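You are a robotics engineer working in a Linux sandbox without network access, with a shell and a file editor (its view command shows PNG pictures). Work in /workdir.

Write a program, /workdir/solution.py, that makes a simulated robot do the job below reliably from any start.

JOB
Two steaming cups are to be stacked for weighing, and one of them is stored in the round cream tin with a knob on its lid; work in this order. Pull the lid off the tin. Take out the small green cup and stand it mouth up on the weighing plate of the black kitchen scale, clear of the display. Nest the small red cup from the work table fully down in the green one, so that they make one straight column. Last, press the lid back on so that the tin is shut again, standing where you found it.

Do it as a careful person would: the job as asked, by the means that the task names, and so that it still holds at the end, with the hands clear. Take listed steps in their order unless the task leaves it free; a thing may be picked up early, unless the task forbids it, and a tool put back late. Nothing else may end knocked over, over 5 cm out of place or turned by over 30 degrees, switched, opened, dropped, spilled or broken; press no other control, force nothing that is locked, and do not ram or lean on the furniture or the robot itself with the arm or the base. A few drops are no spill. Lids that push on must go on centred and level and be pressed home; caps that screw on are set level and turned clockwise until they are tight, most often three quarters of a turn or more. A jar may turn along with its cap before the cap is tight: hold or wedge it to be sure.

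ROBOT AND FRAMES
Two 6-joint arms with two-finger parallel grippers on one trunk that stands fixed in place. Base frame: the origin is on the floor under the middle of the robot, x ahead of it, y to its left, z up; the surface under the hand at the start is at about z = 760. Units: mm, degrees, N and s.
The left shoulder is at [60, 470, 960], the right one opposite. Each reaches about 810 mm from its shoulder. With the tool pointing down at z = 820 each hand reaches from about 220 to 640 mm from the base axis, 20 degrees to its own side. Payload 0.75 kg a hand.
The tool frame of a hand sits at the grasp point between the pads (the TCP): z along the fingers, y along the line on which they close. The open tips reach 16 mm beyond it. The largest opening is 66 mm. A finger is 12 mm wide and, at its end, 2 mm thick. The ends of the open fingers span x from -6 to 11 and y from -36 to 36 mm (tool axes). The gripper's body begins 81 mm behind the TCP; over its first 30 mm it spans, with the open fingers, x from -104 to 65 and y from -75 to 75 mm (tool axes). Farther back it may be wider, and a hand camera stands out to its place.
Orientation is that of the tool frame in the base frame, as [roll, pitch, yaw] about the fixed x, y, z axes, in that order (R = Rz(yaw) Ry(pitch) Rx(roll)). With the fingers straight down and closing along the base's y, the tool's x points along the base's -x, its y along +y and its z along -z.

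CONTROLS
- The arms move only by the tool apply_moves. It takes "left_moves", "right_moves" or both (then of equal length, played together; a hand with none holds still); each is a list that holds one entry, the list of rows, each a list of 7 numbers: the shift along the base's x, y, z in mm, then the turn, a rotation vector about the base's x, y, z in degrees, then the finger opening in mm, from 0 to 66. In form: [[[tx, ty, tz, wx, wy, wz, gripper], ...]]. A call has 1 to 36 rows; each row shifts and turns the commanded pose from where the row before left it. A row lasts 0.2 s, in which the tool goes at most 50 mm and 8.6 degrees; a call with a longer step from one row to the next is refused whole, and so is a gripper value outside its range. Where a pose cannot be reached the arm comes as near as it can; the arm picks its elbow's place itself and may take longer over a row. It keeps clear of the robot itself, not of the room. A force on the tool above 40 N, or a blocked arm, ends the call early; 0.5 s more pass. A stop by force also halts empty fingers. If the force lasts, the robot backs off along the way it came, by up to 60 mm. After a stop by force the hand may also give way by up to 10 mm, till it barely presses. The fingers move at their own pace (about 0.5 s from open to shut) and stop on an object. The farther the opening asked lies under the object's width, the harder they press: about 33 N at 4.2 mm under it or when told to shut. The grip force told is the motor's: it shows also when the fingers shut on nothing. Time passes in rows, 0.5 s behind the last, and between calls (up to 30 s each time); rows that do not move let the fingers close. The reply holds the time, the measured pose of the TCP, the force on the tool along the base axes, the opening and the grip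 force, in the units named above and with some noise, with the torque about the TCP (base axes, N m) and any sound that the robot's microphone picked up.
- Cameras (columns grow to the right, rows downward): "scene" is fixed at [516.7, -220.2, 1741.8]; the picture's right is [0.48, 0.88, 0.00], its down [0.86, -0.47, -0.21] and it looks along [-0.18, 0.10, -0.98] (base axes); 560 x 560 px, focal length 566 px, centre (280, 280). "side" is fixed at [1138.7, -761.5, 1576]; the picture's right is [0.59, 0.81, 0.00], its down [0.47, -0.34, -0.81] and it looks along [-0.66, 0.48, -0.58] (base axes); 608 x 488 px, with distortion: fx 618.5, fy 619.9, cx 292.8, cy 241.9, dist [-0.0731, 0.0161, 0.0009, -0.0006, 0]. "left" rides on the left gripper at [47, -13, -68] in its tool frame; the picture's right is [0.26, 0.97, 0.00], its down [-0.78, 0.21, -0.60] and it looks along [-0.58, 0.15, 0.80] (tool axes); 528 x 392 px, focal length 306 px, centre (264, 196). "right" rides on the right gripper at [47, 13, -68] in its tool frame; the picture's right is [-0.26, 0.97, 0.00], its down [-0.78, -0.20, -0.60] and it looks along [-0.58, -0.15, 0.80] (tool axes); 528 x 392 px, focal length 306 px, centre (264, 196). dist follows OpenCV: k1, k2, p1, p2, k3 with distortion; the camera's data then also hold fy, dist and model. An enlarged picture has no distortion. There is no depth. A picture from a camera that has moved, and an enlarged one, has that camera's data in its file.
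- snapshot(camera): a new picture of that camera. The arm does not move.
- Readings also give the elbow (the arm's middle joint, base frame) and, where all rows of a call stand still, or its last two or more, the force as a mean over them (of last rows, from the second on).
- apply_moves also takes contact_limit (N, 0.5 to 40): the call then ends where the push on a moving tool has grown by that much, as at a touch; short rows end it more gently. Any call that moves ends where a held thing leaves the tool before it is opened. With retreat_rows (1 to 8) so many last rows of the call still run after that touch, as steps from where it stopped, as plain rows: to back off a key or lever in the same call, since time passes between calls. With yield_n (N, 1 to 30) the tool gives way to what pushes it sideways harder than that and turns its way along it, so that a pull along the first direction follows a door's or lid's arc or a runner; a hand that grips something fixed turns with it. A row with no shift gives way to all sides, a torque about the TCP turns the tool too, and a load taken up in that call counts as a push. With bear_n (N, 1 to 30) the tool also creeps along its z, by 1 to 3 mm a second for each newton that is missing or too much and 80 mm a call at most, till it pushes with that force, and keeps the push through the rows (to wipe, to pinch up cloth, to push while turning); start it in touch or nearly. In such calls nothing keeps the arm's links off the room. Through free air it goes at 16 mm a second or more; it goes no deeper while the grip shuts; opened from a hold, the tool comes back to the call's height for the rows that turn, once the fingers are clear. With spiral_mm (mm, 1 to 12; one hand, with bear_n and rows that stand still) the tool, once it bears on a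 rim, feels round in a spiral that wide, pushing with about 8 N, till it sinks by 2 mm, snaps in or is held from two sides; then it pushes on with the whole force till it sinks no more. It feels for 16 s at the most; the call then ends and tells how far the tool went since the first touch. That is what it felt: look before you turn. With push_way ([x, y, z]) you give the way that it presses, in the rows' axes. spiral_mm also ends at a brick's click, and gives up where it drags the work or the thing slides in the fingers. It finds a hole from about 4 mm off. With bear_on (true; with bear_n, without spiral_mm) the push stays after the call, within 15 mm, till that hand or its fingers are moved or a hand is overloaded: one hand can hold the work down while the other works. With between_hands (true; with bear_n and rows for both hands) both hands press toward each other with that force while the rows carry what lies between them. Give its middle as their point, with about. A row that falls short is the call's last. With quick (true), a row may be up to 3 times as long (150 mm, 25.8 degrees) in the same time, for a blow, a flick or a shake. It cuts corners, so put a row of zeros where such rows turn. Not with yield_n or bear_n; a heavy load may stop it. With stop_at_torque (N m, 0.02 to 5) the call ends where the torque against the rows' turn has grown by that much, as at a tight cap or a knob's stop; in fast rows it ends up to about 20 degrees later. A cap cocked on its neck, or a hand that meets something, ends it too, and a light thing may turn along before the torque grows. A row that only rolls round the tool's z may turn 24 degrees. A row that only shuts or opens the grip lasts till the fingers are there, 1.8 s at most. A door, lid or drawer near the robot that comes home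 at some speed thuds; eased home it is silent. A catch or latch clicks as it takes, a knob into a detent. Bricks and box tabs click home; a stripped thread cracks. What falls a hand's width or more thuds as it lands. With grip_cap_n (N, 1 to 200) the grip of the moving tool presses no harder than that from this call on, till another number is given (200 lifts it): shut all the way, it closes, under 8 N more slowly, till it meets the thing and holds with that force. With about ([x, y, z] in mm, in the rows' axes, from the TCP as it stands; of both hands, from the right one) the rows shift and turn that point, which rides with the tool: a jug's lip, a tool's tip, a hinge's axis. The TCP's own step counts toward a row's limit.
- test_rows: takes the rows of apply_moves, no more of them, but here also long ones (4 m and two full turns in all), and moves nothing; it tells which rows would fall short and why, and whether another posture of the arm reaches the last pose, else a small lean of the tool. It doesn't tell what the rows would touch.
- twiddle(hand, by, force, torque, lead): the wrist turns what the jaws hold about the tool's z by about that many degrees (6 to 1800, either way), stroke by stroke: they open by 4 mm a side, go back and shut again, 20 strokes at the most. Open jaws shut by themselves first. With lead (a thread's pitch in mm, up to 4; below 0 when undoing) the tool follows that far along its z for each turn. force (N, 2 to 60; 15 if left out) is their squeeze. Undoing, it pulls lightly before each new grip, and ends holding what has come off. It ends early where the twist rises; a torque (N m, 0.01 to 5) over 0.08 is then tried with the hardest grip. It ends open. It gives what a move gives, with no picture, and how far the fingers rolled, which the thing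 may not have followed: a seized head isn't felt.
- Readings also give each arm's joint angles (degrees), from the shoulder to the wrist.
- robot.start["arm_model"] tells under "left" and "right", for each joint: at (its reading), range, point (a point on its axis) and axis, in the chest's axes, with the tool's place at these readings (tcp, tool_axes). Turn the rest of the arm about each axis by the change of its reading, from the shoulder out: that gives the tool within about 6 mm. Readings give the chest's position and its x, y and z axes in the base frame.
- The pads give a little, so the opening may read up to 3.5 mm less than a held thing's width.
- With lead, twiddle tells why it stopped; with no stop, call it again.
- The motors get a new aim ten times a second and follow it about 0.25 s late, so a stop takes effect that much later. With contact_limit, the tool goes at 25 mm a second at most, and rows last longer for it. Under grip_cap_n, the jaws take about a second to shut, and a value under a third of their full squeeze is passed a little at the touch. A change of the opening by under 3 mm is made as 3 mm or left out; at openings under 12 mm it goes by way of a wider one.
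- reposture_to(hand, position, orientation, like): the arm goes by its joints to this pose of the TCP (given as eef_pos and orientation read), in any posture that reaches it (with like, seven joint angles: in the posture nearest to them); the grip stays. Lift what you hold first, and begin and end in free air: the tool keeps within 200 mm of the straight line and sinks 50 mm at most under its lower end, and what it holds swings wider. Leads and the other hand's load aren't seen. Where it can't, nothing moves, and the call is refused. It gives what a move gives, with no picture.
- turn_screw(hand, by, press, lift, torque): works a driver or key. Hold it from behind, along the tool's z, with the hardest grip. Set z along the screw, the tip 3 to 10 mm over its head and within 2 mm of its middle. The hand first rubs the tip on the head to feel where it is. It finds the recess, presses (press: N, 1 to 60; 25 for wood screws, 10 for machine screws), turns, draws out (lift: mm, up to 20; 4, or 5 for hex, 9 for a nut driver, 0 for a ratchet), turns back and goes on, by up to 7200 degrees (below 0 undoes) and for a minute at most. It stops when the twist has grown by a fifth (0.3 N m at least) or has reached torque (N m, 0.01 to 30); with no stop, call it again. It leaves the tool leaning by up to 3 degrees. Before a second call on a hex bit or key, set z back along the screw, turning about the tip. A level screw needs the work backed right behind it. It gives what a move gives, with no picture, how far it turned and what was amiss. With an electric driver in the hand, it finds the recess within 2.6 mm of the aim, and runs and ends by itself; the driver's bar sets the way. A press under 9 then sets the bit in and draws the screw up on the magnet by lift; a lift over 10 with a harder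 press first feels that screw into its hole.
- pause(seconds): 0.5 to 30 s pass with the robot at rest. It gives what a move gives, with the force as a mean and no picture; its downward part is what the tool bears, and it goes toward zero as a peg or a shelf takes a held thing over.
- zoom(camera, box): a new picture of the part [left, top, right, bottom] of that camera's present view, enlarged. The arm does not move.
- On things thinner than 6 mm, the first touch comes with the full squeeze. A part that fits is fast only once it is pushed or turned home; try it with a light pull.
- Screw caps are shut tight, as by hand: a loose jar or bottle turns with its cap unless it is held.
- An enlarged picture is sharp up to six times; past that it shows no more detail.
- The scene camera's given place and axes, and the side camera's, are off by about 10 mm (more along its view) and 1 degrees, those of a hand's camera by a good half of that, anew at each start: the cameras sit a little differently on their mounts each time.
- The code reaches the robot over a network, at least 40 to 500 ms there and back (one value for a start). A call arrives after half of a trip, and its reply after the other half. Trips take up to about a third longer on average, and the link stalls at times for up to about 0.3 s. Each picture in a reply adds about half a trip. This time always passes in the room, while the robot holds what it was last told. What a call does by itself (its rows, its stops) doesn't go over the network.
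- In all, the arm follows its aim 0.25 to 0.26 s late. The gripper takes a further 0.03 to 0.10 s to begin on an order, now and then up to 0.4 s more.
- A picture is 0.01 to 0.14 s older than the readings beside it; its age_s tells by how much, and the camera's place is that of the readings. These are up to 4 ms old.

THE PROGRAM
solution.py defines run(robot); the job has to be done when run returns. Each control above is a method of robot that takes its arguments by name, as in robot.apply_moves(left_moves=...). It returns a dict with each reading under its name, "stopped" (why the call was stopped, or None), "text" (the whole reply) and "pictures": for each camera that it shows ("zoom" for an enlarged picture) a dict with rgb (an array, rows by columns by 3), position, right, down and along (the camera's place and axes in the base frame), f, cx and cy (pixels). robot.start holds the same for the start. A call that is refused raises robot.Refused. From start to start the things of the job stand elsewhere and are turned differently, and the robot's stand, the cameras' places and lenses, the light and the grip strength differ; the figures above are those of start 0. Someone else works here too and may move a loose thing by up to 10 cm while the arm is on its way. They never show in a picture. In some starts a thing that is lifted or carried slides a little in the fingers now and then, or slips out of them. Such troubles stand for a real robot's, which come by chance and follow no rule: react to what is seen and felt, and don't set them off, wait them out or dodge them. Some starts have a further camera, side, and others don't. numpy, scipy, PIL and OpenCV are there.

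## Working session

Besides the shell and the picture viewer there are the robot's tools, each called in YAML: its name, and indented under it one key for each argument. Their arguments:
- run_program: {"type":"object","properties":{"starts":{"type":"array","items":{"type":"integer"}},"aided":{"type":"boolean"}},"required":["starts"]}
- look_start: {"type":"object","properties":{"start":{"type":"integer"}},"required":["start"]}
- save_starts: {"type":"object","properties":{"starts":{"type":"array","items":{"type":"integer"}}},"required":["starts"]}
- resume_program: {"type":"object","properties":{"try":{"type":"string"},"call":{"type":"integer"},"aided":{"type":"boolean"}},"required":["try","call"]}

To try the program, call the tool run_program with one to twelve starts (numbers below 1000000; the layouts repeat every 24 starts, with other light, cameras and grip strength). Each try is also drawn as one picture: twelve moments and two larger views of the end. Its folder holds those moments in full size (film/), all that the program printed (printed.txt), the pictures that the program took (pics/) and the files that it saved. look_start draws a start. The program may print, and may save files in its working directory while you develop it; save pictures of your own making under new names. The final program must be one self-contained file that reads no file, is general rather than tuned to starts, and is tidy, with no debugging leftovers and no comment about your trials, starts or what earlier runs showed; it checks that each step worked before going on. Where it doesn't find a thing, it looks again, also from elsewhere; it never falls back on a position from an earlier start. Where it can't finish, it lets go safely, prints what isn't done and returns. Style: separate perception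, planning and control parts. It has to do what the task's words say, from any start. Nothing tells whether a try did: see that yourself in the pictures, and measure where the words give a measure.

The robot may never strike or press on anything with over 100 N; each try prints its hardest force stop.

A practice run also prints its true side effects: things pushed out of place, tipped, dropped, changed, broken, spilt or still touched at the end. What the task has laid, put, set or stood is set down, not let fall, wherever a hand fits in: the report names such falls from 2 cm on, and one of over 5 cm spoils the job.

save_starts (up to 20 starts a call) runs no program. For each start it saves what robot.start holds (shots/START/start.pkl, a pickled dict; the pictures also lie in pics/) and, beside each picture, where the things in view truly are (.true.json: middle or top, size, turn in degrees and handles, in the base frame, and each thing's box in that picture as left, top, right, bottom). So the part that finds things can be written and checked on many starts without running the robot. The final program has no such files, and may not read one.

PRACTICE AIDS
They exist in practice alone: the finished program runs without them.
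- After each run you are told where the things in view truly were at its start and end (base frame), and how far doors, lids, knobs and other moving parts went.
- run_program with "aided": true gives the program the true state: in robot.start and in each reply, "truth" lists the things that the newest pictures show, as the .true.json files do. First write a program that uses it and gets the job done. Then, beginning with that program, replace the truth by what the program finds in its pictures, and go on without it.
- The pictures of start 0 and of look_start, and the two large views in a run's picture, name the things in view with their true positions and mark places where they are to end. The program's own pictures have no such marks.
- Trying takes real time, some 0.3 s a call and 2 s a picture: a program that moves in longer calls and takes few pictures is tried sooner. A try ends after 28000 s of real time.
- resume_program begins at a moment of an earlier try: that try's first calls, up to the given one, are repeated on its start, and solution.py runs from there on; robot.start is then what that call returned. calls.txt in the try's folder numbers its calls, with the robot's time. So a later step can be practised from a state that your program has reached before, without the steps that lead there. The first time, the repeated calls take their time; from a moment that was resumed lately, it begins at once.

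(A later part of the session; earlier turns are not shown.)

View /workdir/view/m.png

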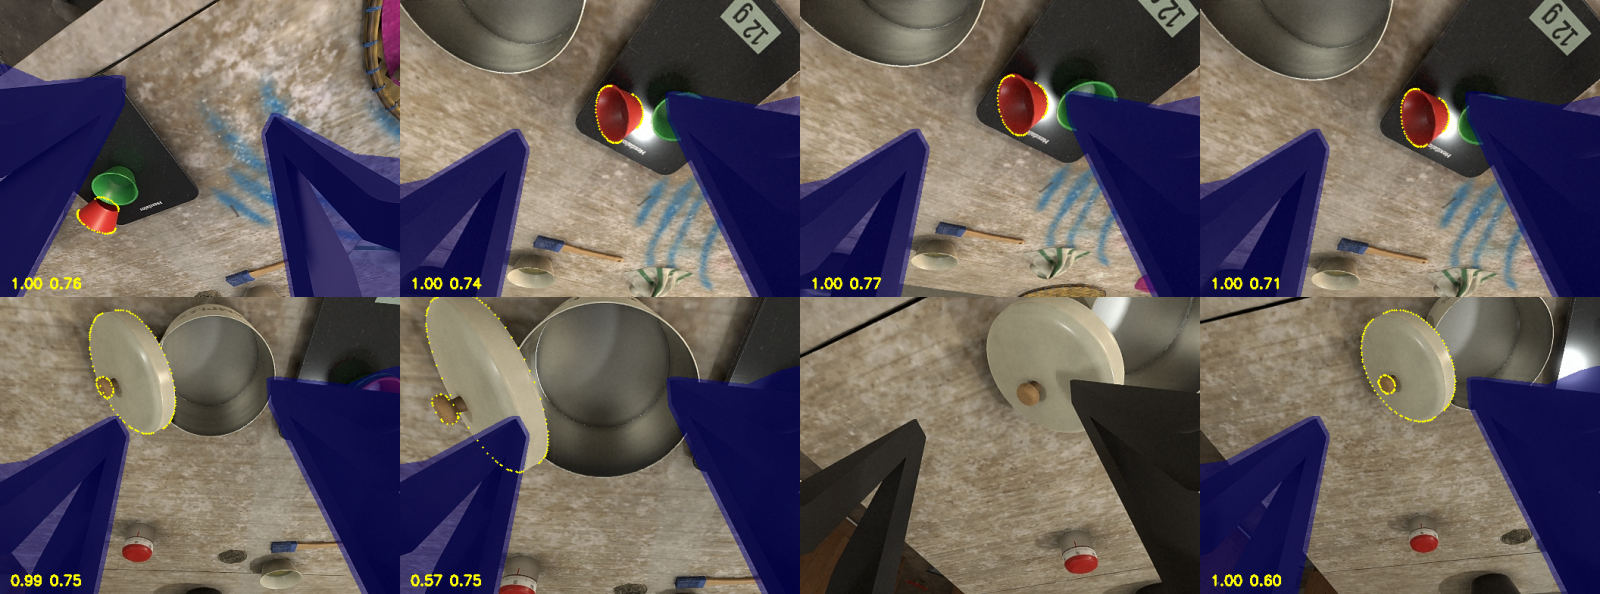

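```bash
cd /workdir && ls && ls src dev && wc -l src/* && cat src/a_head.py src/b_view.py src/c1_mount.py
```

```text
dev
pics
runs
shots
solution.py
src
start0
view
dev:
common.py
d.sh
data.py
dbg.py
e1.py
e10.py
e11.py
e12.py
e13.py
e14.py
e2.py
e3.py
e4.py
e5.py
e6.py
e7.py
e8.py
e9.py
ed.py
fing.py
kin.py
lib0.py
mont.py
p.sh
sheet.py
sm.py
sumr.py
t1.py
t10.py
t11.py
t12.py
t13.py
t2.py
t3.py
t4.py
t5.py
t6.py
t7.py
t8.py
t9.py
v1.py
v2.py
v3.py
v4.py
v5.py
v6.py
v7.py
x0.py
x1.py

src:
a_head.py
b_view.py
c1_mount.py
c2_fit.py
c3_find.py
d1_plan.py
d2_arm.py
e_hand.py
f_job.py
   83 src/a_head.py
   73 src/b_view.py
   71 src/c1_mount.py
  155 src/c2_fit.py
  152 src/c3_find.py
  180 src/d1_plan.py
  152 src/d2_arm.py
  142 src/e_hand.py
  419 src/f_job.py
 1427 total
"""Opens the tin, stands its green cup on the scale, nests the red cup in it and shuts the tin.

Lengths are in mm and angles in degrees, in the robot's base frame. A cup's or the tin's
place is the middle of its rim; the lid's place is the middle of its knob.
"""
import re
from contextlib import suppress

import cv2
import numpy as np
from scipy import ndimage
from scipy.optimize import least_squares
from scipy.spatial.transform import Rotation

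UP = np.array([0.0, 0.0, 1.0])
FLAT = np.array([1.0, 1.0, 0.0])
CIRCLE = np.array([[np.cos(angle), np.sin(angle), 0.0] for angle in np.radians(np.arange(0, 360, 3))])

TOOL_DOWN = np.diag([-1.0, 1.0, -1.0])
FINGERTIP = np.array([2.5, 0.0, 16.0])
OPEN = 66.0
WRIST = 200.0
LINK = 303.0
EASY_REACH, FULL_REACH = 575.0, 586.0
STANDING_REACH, TAKING_REACH = 655.0, 680.0

TABLE = 760.0
SCALE_HALF = np.array([110.0, 85.0, 0.0])
SCALE_HEIGHT = 18.0
PLATE_SHIFT = 18.0
DISPLAY_CENTRE, DISPLAY_HALF = np.array([-86.0, 0.0, 0.0]), np.array([13.0, 31.0, 1.0])
CUP_RADIUS, CUP_HEIGHT, CUP_SLOPE, NEST_STEP = 30.0, 29.0, 21.5, 11.0
TIN_RADIUS, TIN_HEIGHT = 63.5, 80.0
LID_RADIUS, LID_HEIGHT, LID_OVERLAP = 66.0, 39.0, 14.0
PINCH_FORCE, PINCH_DEPTH = 20.0, {"green": 13.0, "red": 9.0}
LID_PRESS = 34.0
OFF_CENTRE = 22.0
LYING = 42.0

CUPS = ("red", "green")
NAMES = {"red": "the red cup", "green": "the green cup", "lid": "the lid", "tin": "the tin"}
RADII = {"red": CUP_RADIUS, "green": CUP_RADIUS, "lid": LID_RADIUS, "tin": TIN_RADIUS}
SIZES = {"red": CUP_HEIGHT, "green": CUP_HEIGHT, "lid": LID_HEIGHT}
HEIGHTS = {"red": [TABLE + 30], "green": [TABLE + 30], "tin": [TABLE + TIN_HEIGHT],
           "lid": [TABLE + TIN_HEIGHT - LID_OVERLAP + LID_HEIGHT, TABLE + LID_HEIGHT]}
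LEAST_WIDTH = {"red": 0.9, "green": 0.9, "lid": 6.0}


class Setback(Exception):
    """A step did not go as planned, and is to be taken up again from what is seen."""


def turn(vector):
    """Rotation matrix of a rotation vector."""
    return cv2.Rodrigues(np.radians(np.asarray(vector, float)))[0]


def turn_vector(matrix):
    return Rotation.from_matrix(matrix).as_rotvec(degrees=True)


def unit(vector):
    vector = np.asarray(vector, float)
    return vector / np.maximum(np.linalg.norm(vector, axis=-1, keepdims=True), 1e-9)


def tilt_to(axis, start=UP):
    """The least rotation that takes the unit vector start to axis."""
    cross = np.cross(start, axis)
    return turn(unit(cross) * np.degrees(np.arctan2(np.linalg.norm(cross), np.dot(start, axis))))


def apart(first, second):
    """Level distance between points."""
    return np.linalg.norm((np.asarray(first) - second)[..., :2], axis=-1)


def at_height(point, height):
    return np.r_[point[:2], height]


# ---------------------------------------------------------------- perception


class View:
    """A picture with the pinhole model and pose of its camera."""

    def __init__(self, picture, position=None, axes=None):
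        self.f, self.centre = picture["f"], np.array([picture["cx"], picture["cy"]]) - 0.5
        self.rgb = np.ascontiguousarray(picture["rgb"])
        if picture.get("dist") is not None:
            (cx, cy), f = self.centre, self.f
            lens = np.array([[f, 0, cx], [0, picture.get("fy", f), cy], [0, 0, 1]])
            self.rgb = cv2.undistort(self.rgb, lens, np.array(picture["dist"]), None,
                                     np.array([[f, 0, cx], [0, f, cy], [0, 0, 1]]))
        self.position = np.array(picture["position"] if position is None else position, float)
        self.axes = np.array([picture[k] for k in ("right", "down", "along")]).T if axes is None else axes
        self.size = np.array(self.rgb.shape[1::-1])
        self.hidden = np.zeros(self.rgb.shape[:2], bool)

    def project(self, points):
        local = (np.asarray(points, float) - self.position) @ self.axes
        return self.centre + self.f * local[..., :2] / np.maximum(local[..., 2:], 1.0)

    def ray(self, pixels):
        flat = (np.asarray(pixels, float) - self.centre) / self.f
        return np.concatenate([flat, np.ones_like(flat[..., :1])], -1) @ self.axes.T

    def on_level(self, pixels, height):
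        ray = self.ray(pixels)
        return self.position + ray * (height - self.position[2]) / np.minimum(ray[..., 2:], -1e-3)

    def pixels_per_mm(self, point):
        return self.f / max((np.asarray(point) - self.position) @ self.axes[:, 2], 1.0)

    def shows(self, pixels, margin=2):
        inside = np.all((pixels >= margin) & (pixels <= self.size - 1 - margin), -1)
        at = np.clip(np.rint(pixels), 0, self.size - 1).astype(int)
        return inside & ~self.hidden[at[..., 1], at[..., 0]]

    def hide(self, points):
        """Marks what the convex hull of the points covers."""
        hull = cv2.convexHull(np.rint(self.project(points).clip(-4000, 4000)).astype(np.int32))
        mask = cv2.fillConvexPoly(np.zeros(self.hidden.shape, np.uint8), hull, 1)
        self.hidden |= cv2.dilate(mask, np.ones((9, 9), np.uint8)) > 0


def sample(image, pixels):
    """Bilinear values of an image at an array of pixels."""
    grid = np.asarray(pixels, np.float32).reshape(-1, pixels.shape[-2], 2)
    values = cv2.remap(image, grid, None, cv2.INTER_LINEAR, borderMode=cv2.BORDER_REPLICATE)
    return values.reshape(pixels.shape[:-1] + image.shape[2:])


def smooth(image, sigma):
    return cv2.GaussianBlur(np.asarray(image, np.float32), (0, 0), sigma)


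def fall(field, pixels, normals, half=1.0):
    """How much a field falls outward across the points; of colours, how much they change."""
    along = normals[..., ::-1] * [1, -1]
    drop = sum(sample(field, pixels + k * along - half * normals) - sample(field, pixels + k * along + half * normals)
               for k in (-1.5, 0, 1.5)) / 3
    return np.linalg.norm(drop, axis=-1) if field.ndim == 3 else drop


def find_edges(field, pixels, normals, reach):
    """The strongest edge within reach along each normal: its pixels and strengths."""
    offsets = np.arange(-reach - 0.5, reach + 0.6, 0.5)
    drop = fall(field, pixels[:, None] + normals[:, None] * offsets[:, None], normals[:, None])
    best = (drop * (1 - 0.4 * (offsets / reach) ** 2))[:, 1:-1].argmax(1) + 1
    before, peak, after = (drop[np.arange(len(best)), best + k] for k in (-1, 0, 1))
    bend = np.minimum(before - 2 * peak + after, -1e-9)
    found = offsets[best] + 0.5 * np.clip(0.5 * (before - after) / bend, -1, 1)
    return pixels + normals * found[:, None], np.where(peak >= np.maximum(before, after), peak, 0)


def finger_edges(width):
    """The outline of both fingers as their camera sees it: segments in the tool frame."""
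    edges = []
    for side in (-1, 1):
        for start, end in (([13.8, 16.1, -16], [7.8, 2.9, 14]), ([6, 0, 16], [-1, 0, 16]),
                           ([-3.1, 0.2, 14], [-18.7, 4.5, -29])):
            edges.append([(np.array(p) + [0, width / 2, 0]) * [1, side, 1] for p in (start, end)])
    return np.array(edges)


def finger_hulls(width):
    """Convex pieces that cover both fingers, in the tool frame."""
    tip = [[7.4, 0, 16], [7.4, 2, 16], [-2.4, 0, 16], [-2.4, 2, 16]]
    waist = [[16, 21, -27], [21, 4, -27], [-18, 4, -27], [-14, 21, -27]]
    root = [[29, 26, -38], [29, 5, -38], [26, 5, -52], [-26, 6, -52], [-22, 27, -52]]
    return [(np.array(piece) + [0, width / 2, 0]) * [1, side, 1]
            for piece in (tip + waist, waist + root) for side in (-1, 1)]


class Mount:
    """Where a hand's camera sits in the tool frame, measured on the fingers that it shows."""

    def __init__(self, picture, position, rotation):
        given = View(picture)
        self.given = (rotation.T @ (given.position - position), rotation.T @ given.axes)
        self.position, self.axes = self.given
        self.brightest = 0.0
        self.pictures, self.measured = 0, False

    def add(self, picture, width):
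        """Takes a picture of the open fingers; over several, the background turns light."""
        self.pictures += 1
        view = View(picture, *self.given)
        grey = smooth(view.rgb.mean(2), 0.8)
        self.brightest = np.maximum(self.brightest, grey / np.percentile(grey, 85))
        dark = -np.minimum(self.brightest, 1.0).astype(np.float32)
        edges = finger_edges(width)
        steps = np.linspace(0, 1, 12)[:, None]
        points = edges[:, :1] * (1 - steps) + edges[:, 1:] * steps
        sides = np.sign(edges[:, :1, 1:2])

        def outline(change):
            view.position, view.axes = self.given[0] + change[:3], turn(change[3:]) @ self.given[1]
            pixels = view.project(points)
            normals = unit(pixels[:, -1:] - pixels[:, :1])[..., ::-1] * [-1, 1] * sides
            return pixels.reshape(-1, 2), np.broadcast_to(normals, pixels.shape).reshape(-1, 2)

        shifts = np.mgrid[-15:15.1:1.5, -15:15.1:1.5, -18:18.1:3].reshape(3, -1).T
        normals = outline(np.zeros(6))[1]
        scores = np.clip(fall(dark, view.project(points.reshape(-1, 3) - shifts[:, None]), normals, 4), -0.3, 0.3)
        change = np.r_[shifts[scores.mean(1).argmax()], 0, 0, 0]
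        for reach in (9, 5, 2.5):
            found, strength = find_edges(dark, *outline(change), reach)
            used = (strength > 0.06) & view.shows(found)

            def misfit(x):
                pixels, normals = outline(x)
                return np.r_[((found - pixels) * normals).sum(1) * used, x / [20, 20, 20, 1, 1, 1]]
            change = least_squares(misfit, change, loss="soft_l1", f_scale=0.4, max_nfev=15).x
        agree = (used & (np.abs(misfit(change)[:-6]) < 1.0)).reshape(6, -1).mean(1)
        if agree.min() >= 0.5 and agree.mean() >= 0.8:
            self.position, self.axes = self.given[0] + change[:3], turn(change[3:]) @ self.given[1]
            self.measured = True

    def view(self, picture, position, rotation, width):
        """The picture as a view in the base frame, with the fingers masked."""
        view = View(picture, position + rotation @ self.position, rotation @ self.axes)
        for hull in finger_hulls(width):
            view.hide(position + hull @ rotation.T)
        return view
```

```bash
cd /workdir && cat src/c2_fit.py src/c3_find.py
```

```text
def channels(view, sigma=0.9):
    """Red, green and blue, scaled so that the light parts of the picture are near 1."""
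    rgb = smooth(view.rgb, sigma)
    return np.moveaxis(rgb / np.float32(np.percentile(rgb[::4, ::4].mean(2), 85)), 2, 0)


def redness(view):
    r, g, b = channels(view)
    return r - g


def greenness(view):
    r, g, b = channels(view)
    return g - (r + b) / 2


def woodiness(view):
    r, g, b = channels(view)
    return (r - b) / (r + b + 0.05)


def darkness(view):
    return -channels(view).mean(0)


def colour(view):
    r, g, b = channels(view)
    return np.dstack([(r + g + b) / 3, 2 * (r - g), 1.5 * (g - b)])


class Part:
    """A convex solid of revolution about z: its profile (radius, height), the picture
    field that falls at its outline, and the least fall that counts as an edge."""

    def __init__(self, profile, field, contrast, count=90):
        self.points = np.concatenate([radius * CIRCLE + height * UP for radius, height in profile])
        angles = np.linspace(0, 2 * np.pi, count, endpoint=False)
        self.normals = np.c_[np.cos(angles), np.sin(angles)]
        self.field, self.contrast = field, contrast

    def outline(self, view, centre, rotation):
        """The points of the solid, in its own frame, that lie on its outline in the view."""
        return self.points[(view.project(centre + self.points @ rotation.T) @ self.normals.T).argmax(0)]


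CUP_PROFILE = [(30.0, 0), (30.2, -0.8), (20.0, -26.5), (18.5, -29.0)]
LID_PROFILE = [(64.8, -39), (65.4, -37), (64.6, -22.8), (61.6, -19.6), (57.7, -17.4), (18, -12.4)]
KNOB_PROFILE = [(8.5, -4.2), (10.2, -2), (10.4, 0.5), (9.4, 3.5), (7, 5)]
SHAPES = {
    "red": [Part(CUP_PROFILE, redness, 0.04)],
    "green": [Part(CUP_PROFILE, greenness, 0.025)],
    "lid": [Part(KNOB_PROFILE, woodiness, 0.03, 48), Part(LID_PROFILE, colour, 0.03, 120)],
    "tin": [Part([(61.5, 0)], darkness, 0.04, 120)],
}
AXIS_ERROR = {"red": 1.5, "green": 1.5, "lid": 0.3, "tin": 2.5}


LEANINGS = {"red": (30, 61), "green": (30, 61), "lid": (20, 40), "tin": ()}


def body_points(name, centre, axis):
    return centre + SHAPES[name][-1].points @ tilt_to(axis).T


def fallen_axes(name):
    """The axes that a thing may have after a fall."""
    axes = [turn(UP * azimuth) @ turn([0, tilt, 0]) @ UP for tilt in LEANINGS[name] for azimuth in range(0, 360, 30)]
    return axes + [turn([0, 179, 0]) @ UP] * (name in CUPS)


class Fit:
    """The pose of a round thing, and how much of its outline bears it out."""

    def __init__(self, centre, axis=UP, seen=0.0, agree=0.0):
        self.centre, self.axis, self.seen, self.agree = centre, axis, seen, agree

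    @property
    def tilt(self):
        return np.degrees(np.arccos(np.clip(self.axis[2], -1, 1)))

    @property
    def rest_axis(self):
        """The axis, with a tilt too small to be real left out."""
        return self.axis if self.tilt > 6 else UP


def search_shape(view, parts, fields, guess, spread, height_spread, pinned):
    """The centre near the guess where the outline has the most contrast."""
    scale = view.pixels_per_mm(guess.centre)
    step = max(2.5 / scale, spread / 16)
    across = np.arange(-spread, spread + step / 2, step)
    heights = np.linspace(-height_spread, height_spread, 2 * int(np.ceil(height_spread / 6)) + 1)
    shifts = np.stack(np.meshgrid(across, across, heights), -1).reshape(-1, 3)
    centres = guess.centre + shifts - np.outer(shifts @ pinned, pinned)
    rotation, score = tilt_to(guess.axis), 0.0
    for part, field in zip(parts, fields):
        pixels = view.project(centres[:, None] + part.outline(view, guess.centre, rotation)[::2] @ rotation.T)
        drop = np.clip(fall(field, pixels, part.normals[::2], max(1.5, 0.7 * step * scale)) / part.contrast, -2, 5)
        score = score + (drop * view.shows(pixels)).mean(1)
    return centres[score.argmax()]


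def fit_shape(view, name, guess, spread, height_spread, tilt_spread, pinned=np.zeros(3)):
    """Fits a round thing to its outline. The spreads tell how well the guess is known;
    along a pinned direction, its centre and axis are known exactly."""
    parts = SHAPES[name]
    fields = [np.ascontiguousarray(part.field(view)) for part in parts]
    guessed = tilt_to(guess.axis)

    def rotation_of(x):
        return guessed @ turn(np.r_[x[3:], 0])

    state = np.r_[search_shape(view, parts, fields, guess, spread, height_spread, pinned), 0, 0]
    scale = view.pixels_per_mm(guess.centre)
    for reach in (max(4, 3 * scale), max(3, 1.6 * scale), 2.5, 2):
        rotation = rotation_of(state)
        points = [part.outline(view, state[:3], rotation) for part in parts]
        edges, visible, strong = [], [], []
        for part, field, own in zip(parts, fields, points):
            pixels = view.project(state[:3] + own @ rotation.T)
            found, strength = find_edges(field, pixels, part.normals, reach)
            edges.append(found)
            visible.append(view.shows(pixels) & view.shows(found))
            strong.append(strength > part.contrast)
        used = np.concatenate(visible) & np.concatenate(strong)
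        points, edges = np.vstack(points), np.vstack(edges)
        normals = np.vstack([part.normals for part in parts])

        def misfit(x):
            return ((edges - view.project(x[:3] + points @ rotation_of(x).T)) * normals).sum(1)

        def cost(x):
            robust = misfit(x)[used] / (0.12 * reach)
            robust = np.sign(robust) * np.sqrt(np.log1p(robust ** 2))
            shift, swing = x[:3] - guess.centre, np.degrees(rotation_of(x)[:, 2] - guess.axis)
            return np.r_[0.4 * robust, shift[2] / height_spread, x[3:] / tilt_spread,
                         3 * shift @ pinned, 2 * swing @ pinned]
        state = least_squares(cost, state, max_nfev=20).x
    good = np.split(used & (np.abs(misfit(state)) < 1.2), np.cumsum([len(v) for v in visible])[:-1])
    return Fit(state[:3], rotation_of(state)[:, 2], min(v.mean() for v in visible),
               min(g.sum() / max(v.sum(), 1) for g, v in zip(good, visible)))


def best_fit(view, name, guesses, spread, height_spread, tilt_spread):
    """The best fit from any of the guesses, or None where the picture bears none out."""
    def merit(fit):
        sunk = name in CUPS and body_points(name, fit.centre, fit.axis)[:, 2].min() < TABLE - 7
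        return fit.agree * (fit.seen > 0.25 and not sunk)

    fit = max((fit_shape(view, name, guess, spread, height_spread, tilt_spread) for guess in guesses), key=merit)
    if 0.3 < fit.agree < 0.8:
        fit = max(fit, fit_shape(view, name, fit, 4, 8, tilt_spread), key=merit)
    return fit if merit(fit) > 0.5 else None



class Plan:
    """A view resampled onto a level plane, as seen from straight above."""

    def __init__(self, view, height, step, low=(130, -780), high=(800, 620)):
        x, y = np.meshgrid(np.arange(low[0], high[0], step), np.arange(low[1], high[1], step), indexing="ij")
        self.points = np.dstack([x, y, np.full(x.shape, height)]).astype(float)
        self.pixels = view.project(self.points)
        self.shown = view.shows(self.pixels)
        self.step = step

    def image(self, field):
        return sample(np.ascontiguousarray(field), self.pixels)

    def ring_mean(self, image, inner, outer):
        """The mean of what is shown between two radii around each point, and its share of the ring."""
        half = int(outer / self.step)
        radius = np.hypot(*np.mgrid[-half:half + 1, -half:half + 1]) * self.step
        ring = np.float32((radius >= inner) & (radius <= outer))
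        total, share = (cv2.filter2D(np.float32(a), -1, ring / ring.sum(), borderType=cv2.BORDER_CONSTANT)
                        for a in (image * self.shown, self.shown))
        return total / np.maximum(share, 1e-3), share

    def peaks(self, score, count, apart):
        best = (score == ndimage.maximum_filter(score, int(apart / self.step))) & (score > 0)
        return self.points[best][np.argsort(-score[best])[:count]]


def blob_score(plan, view, name):
    """How much a disc of the thing's colour stands out from the ring around it."""
    r, g, b = channels(view)
    if name == "lid":
        image = plan.image((r - b) / (r + b + 0.05))
        inside, share = plan.ring_mean(image, 0, 9)
        around = plan.ring_mean(image, 15, 48)[0]
        spread = np.sqrt(np.maximum(plan.ring_mean(image ** 2, 15, 48)[0] - around ** 2, 0))
        light = plan.ring_mean(plan.image(g), 15, 48)[0]
        return (inside - around - 4 * spread - 0.05) * (light > 0.6) * (share > 0.7)
    if name == "tin":
        image = plan.image(-np.log((r + g + b) / 3 + 0.05))
        inside, share = plan.ring_mean(image, 35, 58)
        around = plan.ring_mean(image, 66, 78)[0]
        grey = np.abs(plan.ring_mean(image, 35, 58)[0] - 0.8) < 0.7
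        return (inside - around - 0.15) * grey * (share > 0.4)
    own, other, least = (r, g, 0.28) if name == "red" else (g, r, 0.2)
    image = plan.image((own - np.maximum(other, b)) / (own + 0.1))
    inside, share = plan.ring_mean(image, 0, 27)
    return (inside - np.maximum(plan.ring_mean(image, 42, 54)[0], 0) - least) * (share > 0.4)


def find_round(view, name, height, count=2):
    """The likeliest places of a round thing in the view, if it stands at about that height."""
    plan = Plan(view, height, 2.5)
    return list(plan.peaks(blob_score(plan, view, name), count, 60))


def find_pose(view, name, guess, tilt_spread):
    """The pose of a round thing at the guess or anywhere in the view, upright or fallen, or None."""
    places = [place for height in HEIGHTS[name] for place in find_round(view, name, height)]
    lift = 12.0 * (name in CUPS)
    fit = best_fit(view, name, [Fit(guess)] + [Fit(place + lift * UP) for place in places], 20, 18, tilt_spread)
    if LEANINGS[name] and places and (fit is None or fit.agree < 0.72):
        place = min(places, key=lambda place: apart(place, fit.centre if fit else guess))
        guesses = [Fit(place + lift * axis, axis) for axis in fallen_axes(name)]
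        fallen = best_fit(view, name, guesses, 18, 24, 15)
        if fallen and fallen.agree > (fit.agree + 0.1 if fit else 0.6):
            return fallen
    return fit


def box_outline(half, corner, spacing):
    """Points along the sides of a level rectangle, short of its corners, and their outward normals."""
    points, normals = [], []
    for normal in np.array([[1, 0, 0], [-1, 0, 0], [0, 1, 0], [0, -1, 0]]):
        along = np.cross(UP, normal)
        length = abs(along @ half) - corner
        for shift in np.linspace(-length, length, int(2 * length / spacing) + 1):
            points.append(normal * half + along * shift)
            normals.append(normal)
    return np.array(points), np.array(normals)


class Scale:
    """The pose of the scale, fitted to its outline from a guess. Its x runs from the display to the plate."""

    def __init__(self, view, centre, yaw):
        points, outward = box_outline(SCALE_HALF, 18, 9)
        side_shows = (((view.position - centre) @ turn(UP * yaw) - points) * outward).sum(1) > 0
        points = points - np.outer(side_shows, UP * (SCALE_HEIGHT - 3))
        dark = -np.log(0.08 - darkness(view))
        state = np.r_[centre[:2], yaw]

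        def outline(x, margin=0.0):
            return view.project([x[0], x[1], centre[2]] + (points + margin * outward) @ turn(UP * x[2]).T)

        for reach in np.maximum(np.array([14, 7, 5]) * view.pixels_per_mm(centre), 2.5):
            pixels = outline(state)
            normals = unit(outline(state, 1.0) - pixels)
            found, strength = find_edges(dark, pixels, normals, reach)
            used = (strength > 0.1) & view.shows(pixels) & view.shows(found)

            def misfit(x):
                return np.r_[((found - outline(x)) * normals).sum(1) * used, 0.05 * (x - state)]
            state = least_squares(misfit, state, loss="cauchy", f_scale=0.3 * reach, max_nfev=20).x
        self.agree = (used & (np.abs(misfit(state)[:-3]) < 0.7 * reach)).mean()
        self.centre, self.axes = np.r_[state[:2], centre[2]], turn(UP * state[2])
        self.plate = self.centre + self.axes @ [PLATE_SHIFT, 0, 0]


def find_scale(view):
    """The black scale with its light display, or None."""
    plan = Plan(view, TABLE + SCALE_HEIGHT, 5.0, (50, -860), (900, 700))
    if plan.shown.sum() < 200:
        return None
    grey = plan.image(-darkness(view))
    light = np.float32(np.clip(grey / np.percentile(grey[plan.shown], 90) / 0.15 - 3, -1, 1) * plan.shown)
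    grid = np.dstack([*np.mgrid[-32:33, -32:33] * plan.step, np.zeros((65, 65))])

    def match(pattern):
        return cv2.filter2D(light, -1, np.float32(pattern / np.abs(pattern).sum()), borderType=cv2.BORDER_CONSTANT)

    best = (0.0, None, None)
    for yaw in range(-180, 180, 8):
        local = grid @ turn(UP * yaw)
        beyond = (np.abs(local) - SCALE_HALF)[..., :2].max(-1)
        display = np.all(np.abs(local - DISPLAY_CENTRE) <= DISPLAY_HALF, -1)
        score = match(np.where(beyond > 0, beyond < 25, 4 * display - 0.6 * ~display)) * (match(1.0 * display) > 0)
        at = np.unravel_index(score.argmax(), score.shape)
        best = max(best, (score[at], plan.points[at], yaw), key=lambda entry: entry[0])
    scale = Scale(view, *best[1:]) if best[0] > 0.45 else None
    return scale if scale and scale.agree > 0.4 else None


def clutter_map(view, step=4.0):
    """The table as a plan, and how unlike the bare table each of its points looks."""
    plan = Plan(view, TABLE, step, (130, -860), (800, 700))
    logs = np.log(cv2.medianBlur(plan.image(np.dstack(channels(view))), 5) + 0.05)
    light, tint = logs.mean(2), logs - logs.mean(2, keepdims=True)
    usual = plan.shown & (np.abs(light - np.percentile(light[plan.shown], 70)) < 0.3)
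    odd = np.maximum(np.linalg.norm(tint - np.median(tint[usual], 0), axis=2) / 0.18,
                     np.abs(light - np.median(light[usual])) / 0.6)
    edges = ndimage.gaussian_gradient_magnitude(light, 1.0) / 0.07
    return plan, np.where(plan.shown, np.maximum(odd, edges), np.inf)


def free_spots(view, radius):
    """Points of the table that have bare table all round them, and how far it reaches."""
    plan, clutter = clutter_map(view)
    room = ndimage.distance_transform_edt(np.pad(clutter < 1, 1))[1:-1, 1:-1] * plan.step
    free = room[::3, ::3] > radius
    return plan.points[::3, ::3][free], room[::3, ::3][free]
```

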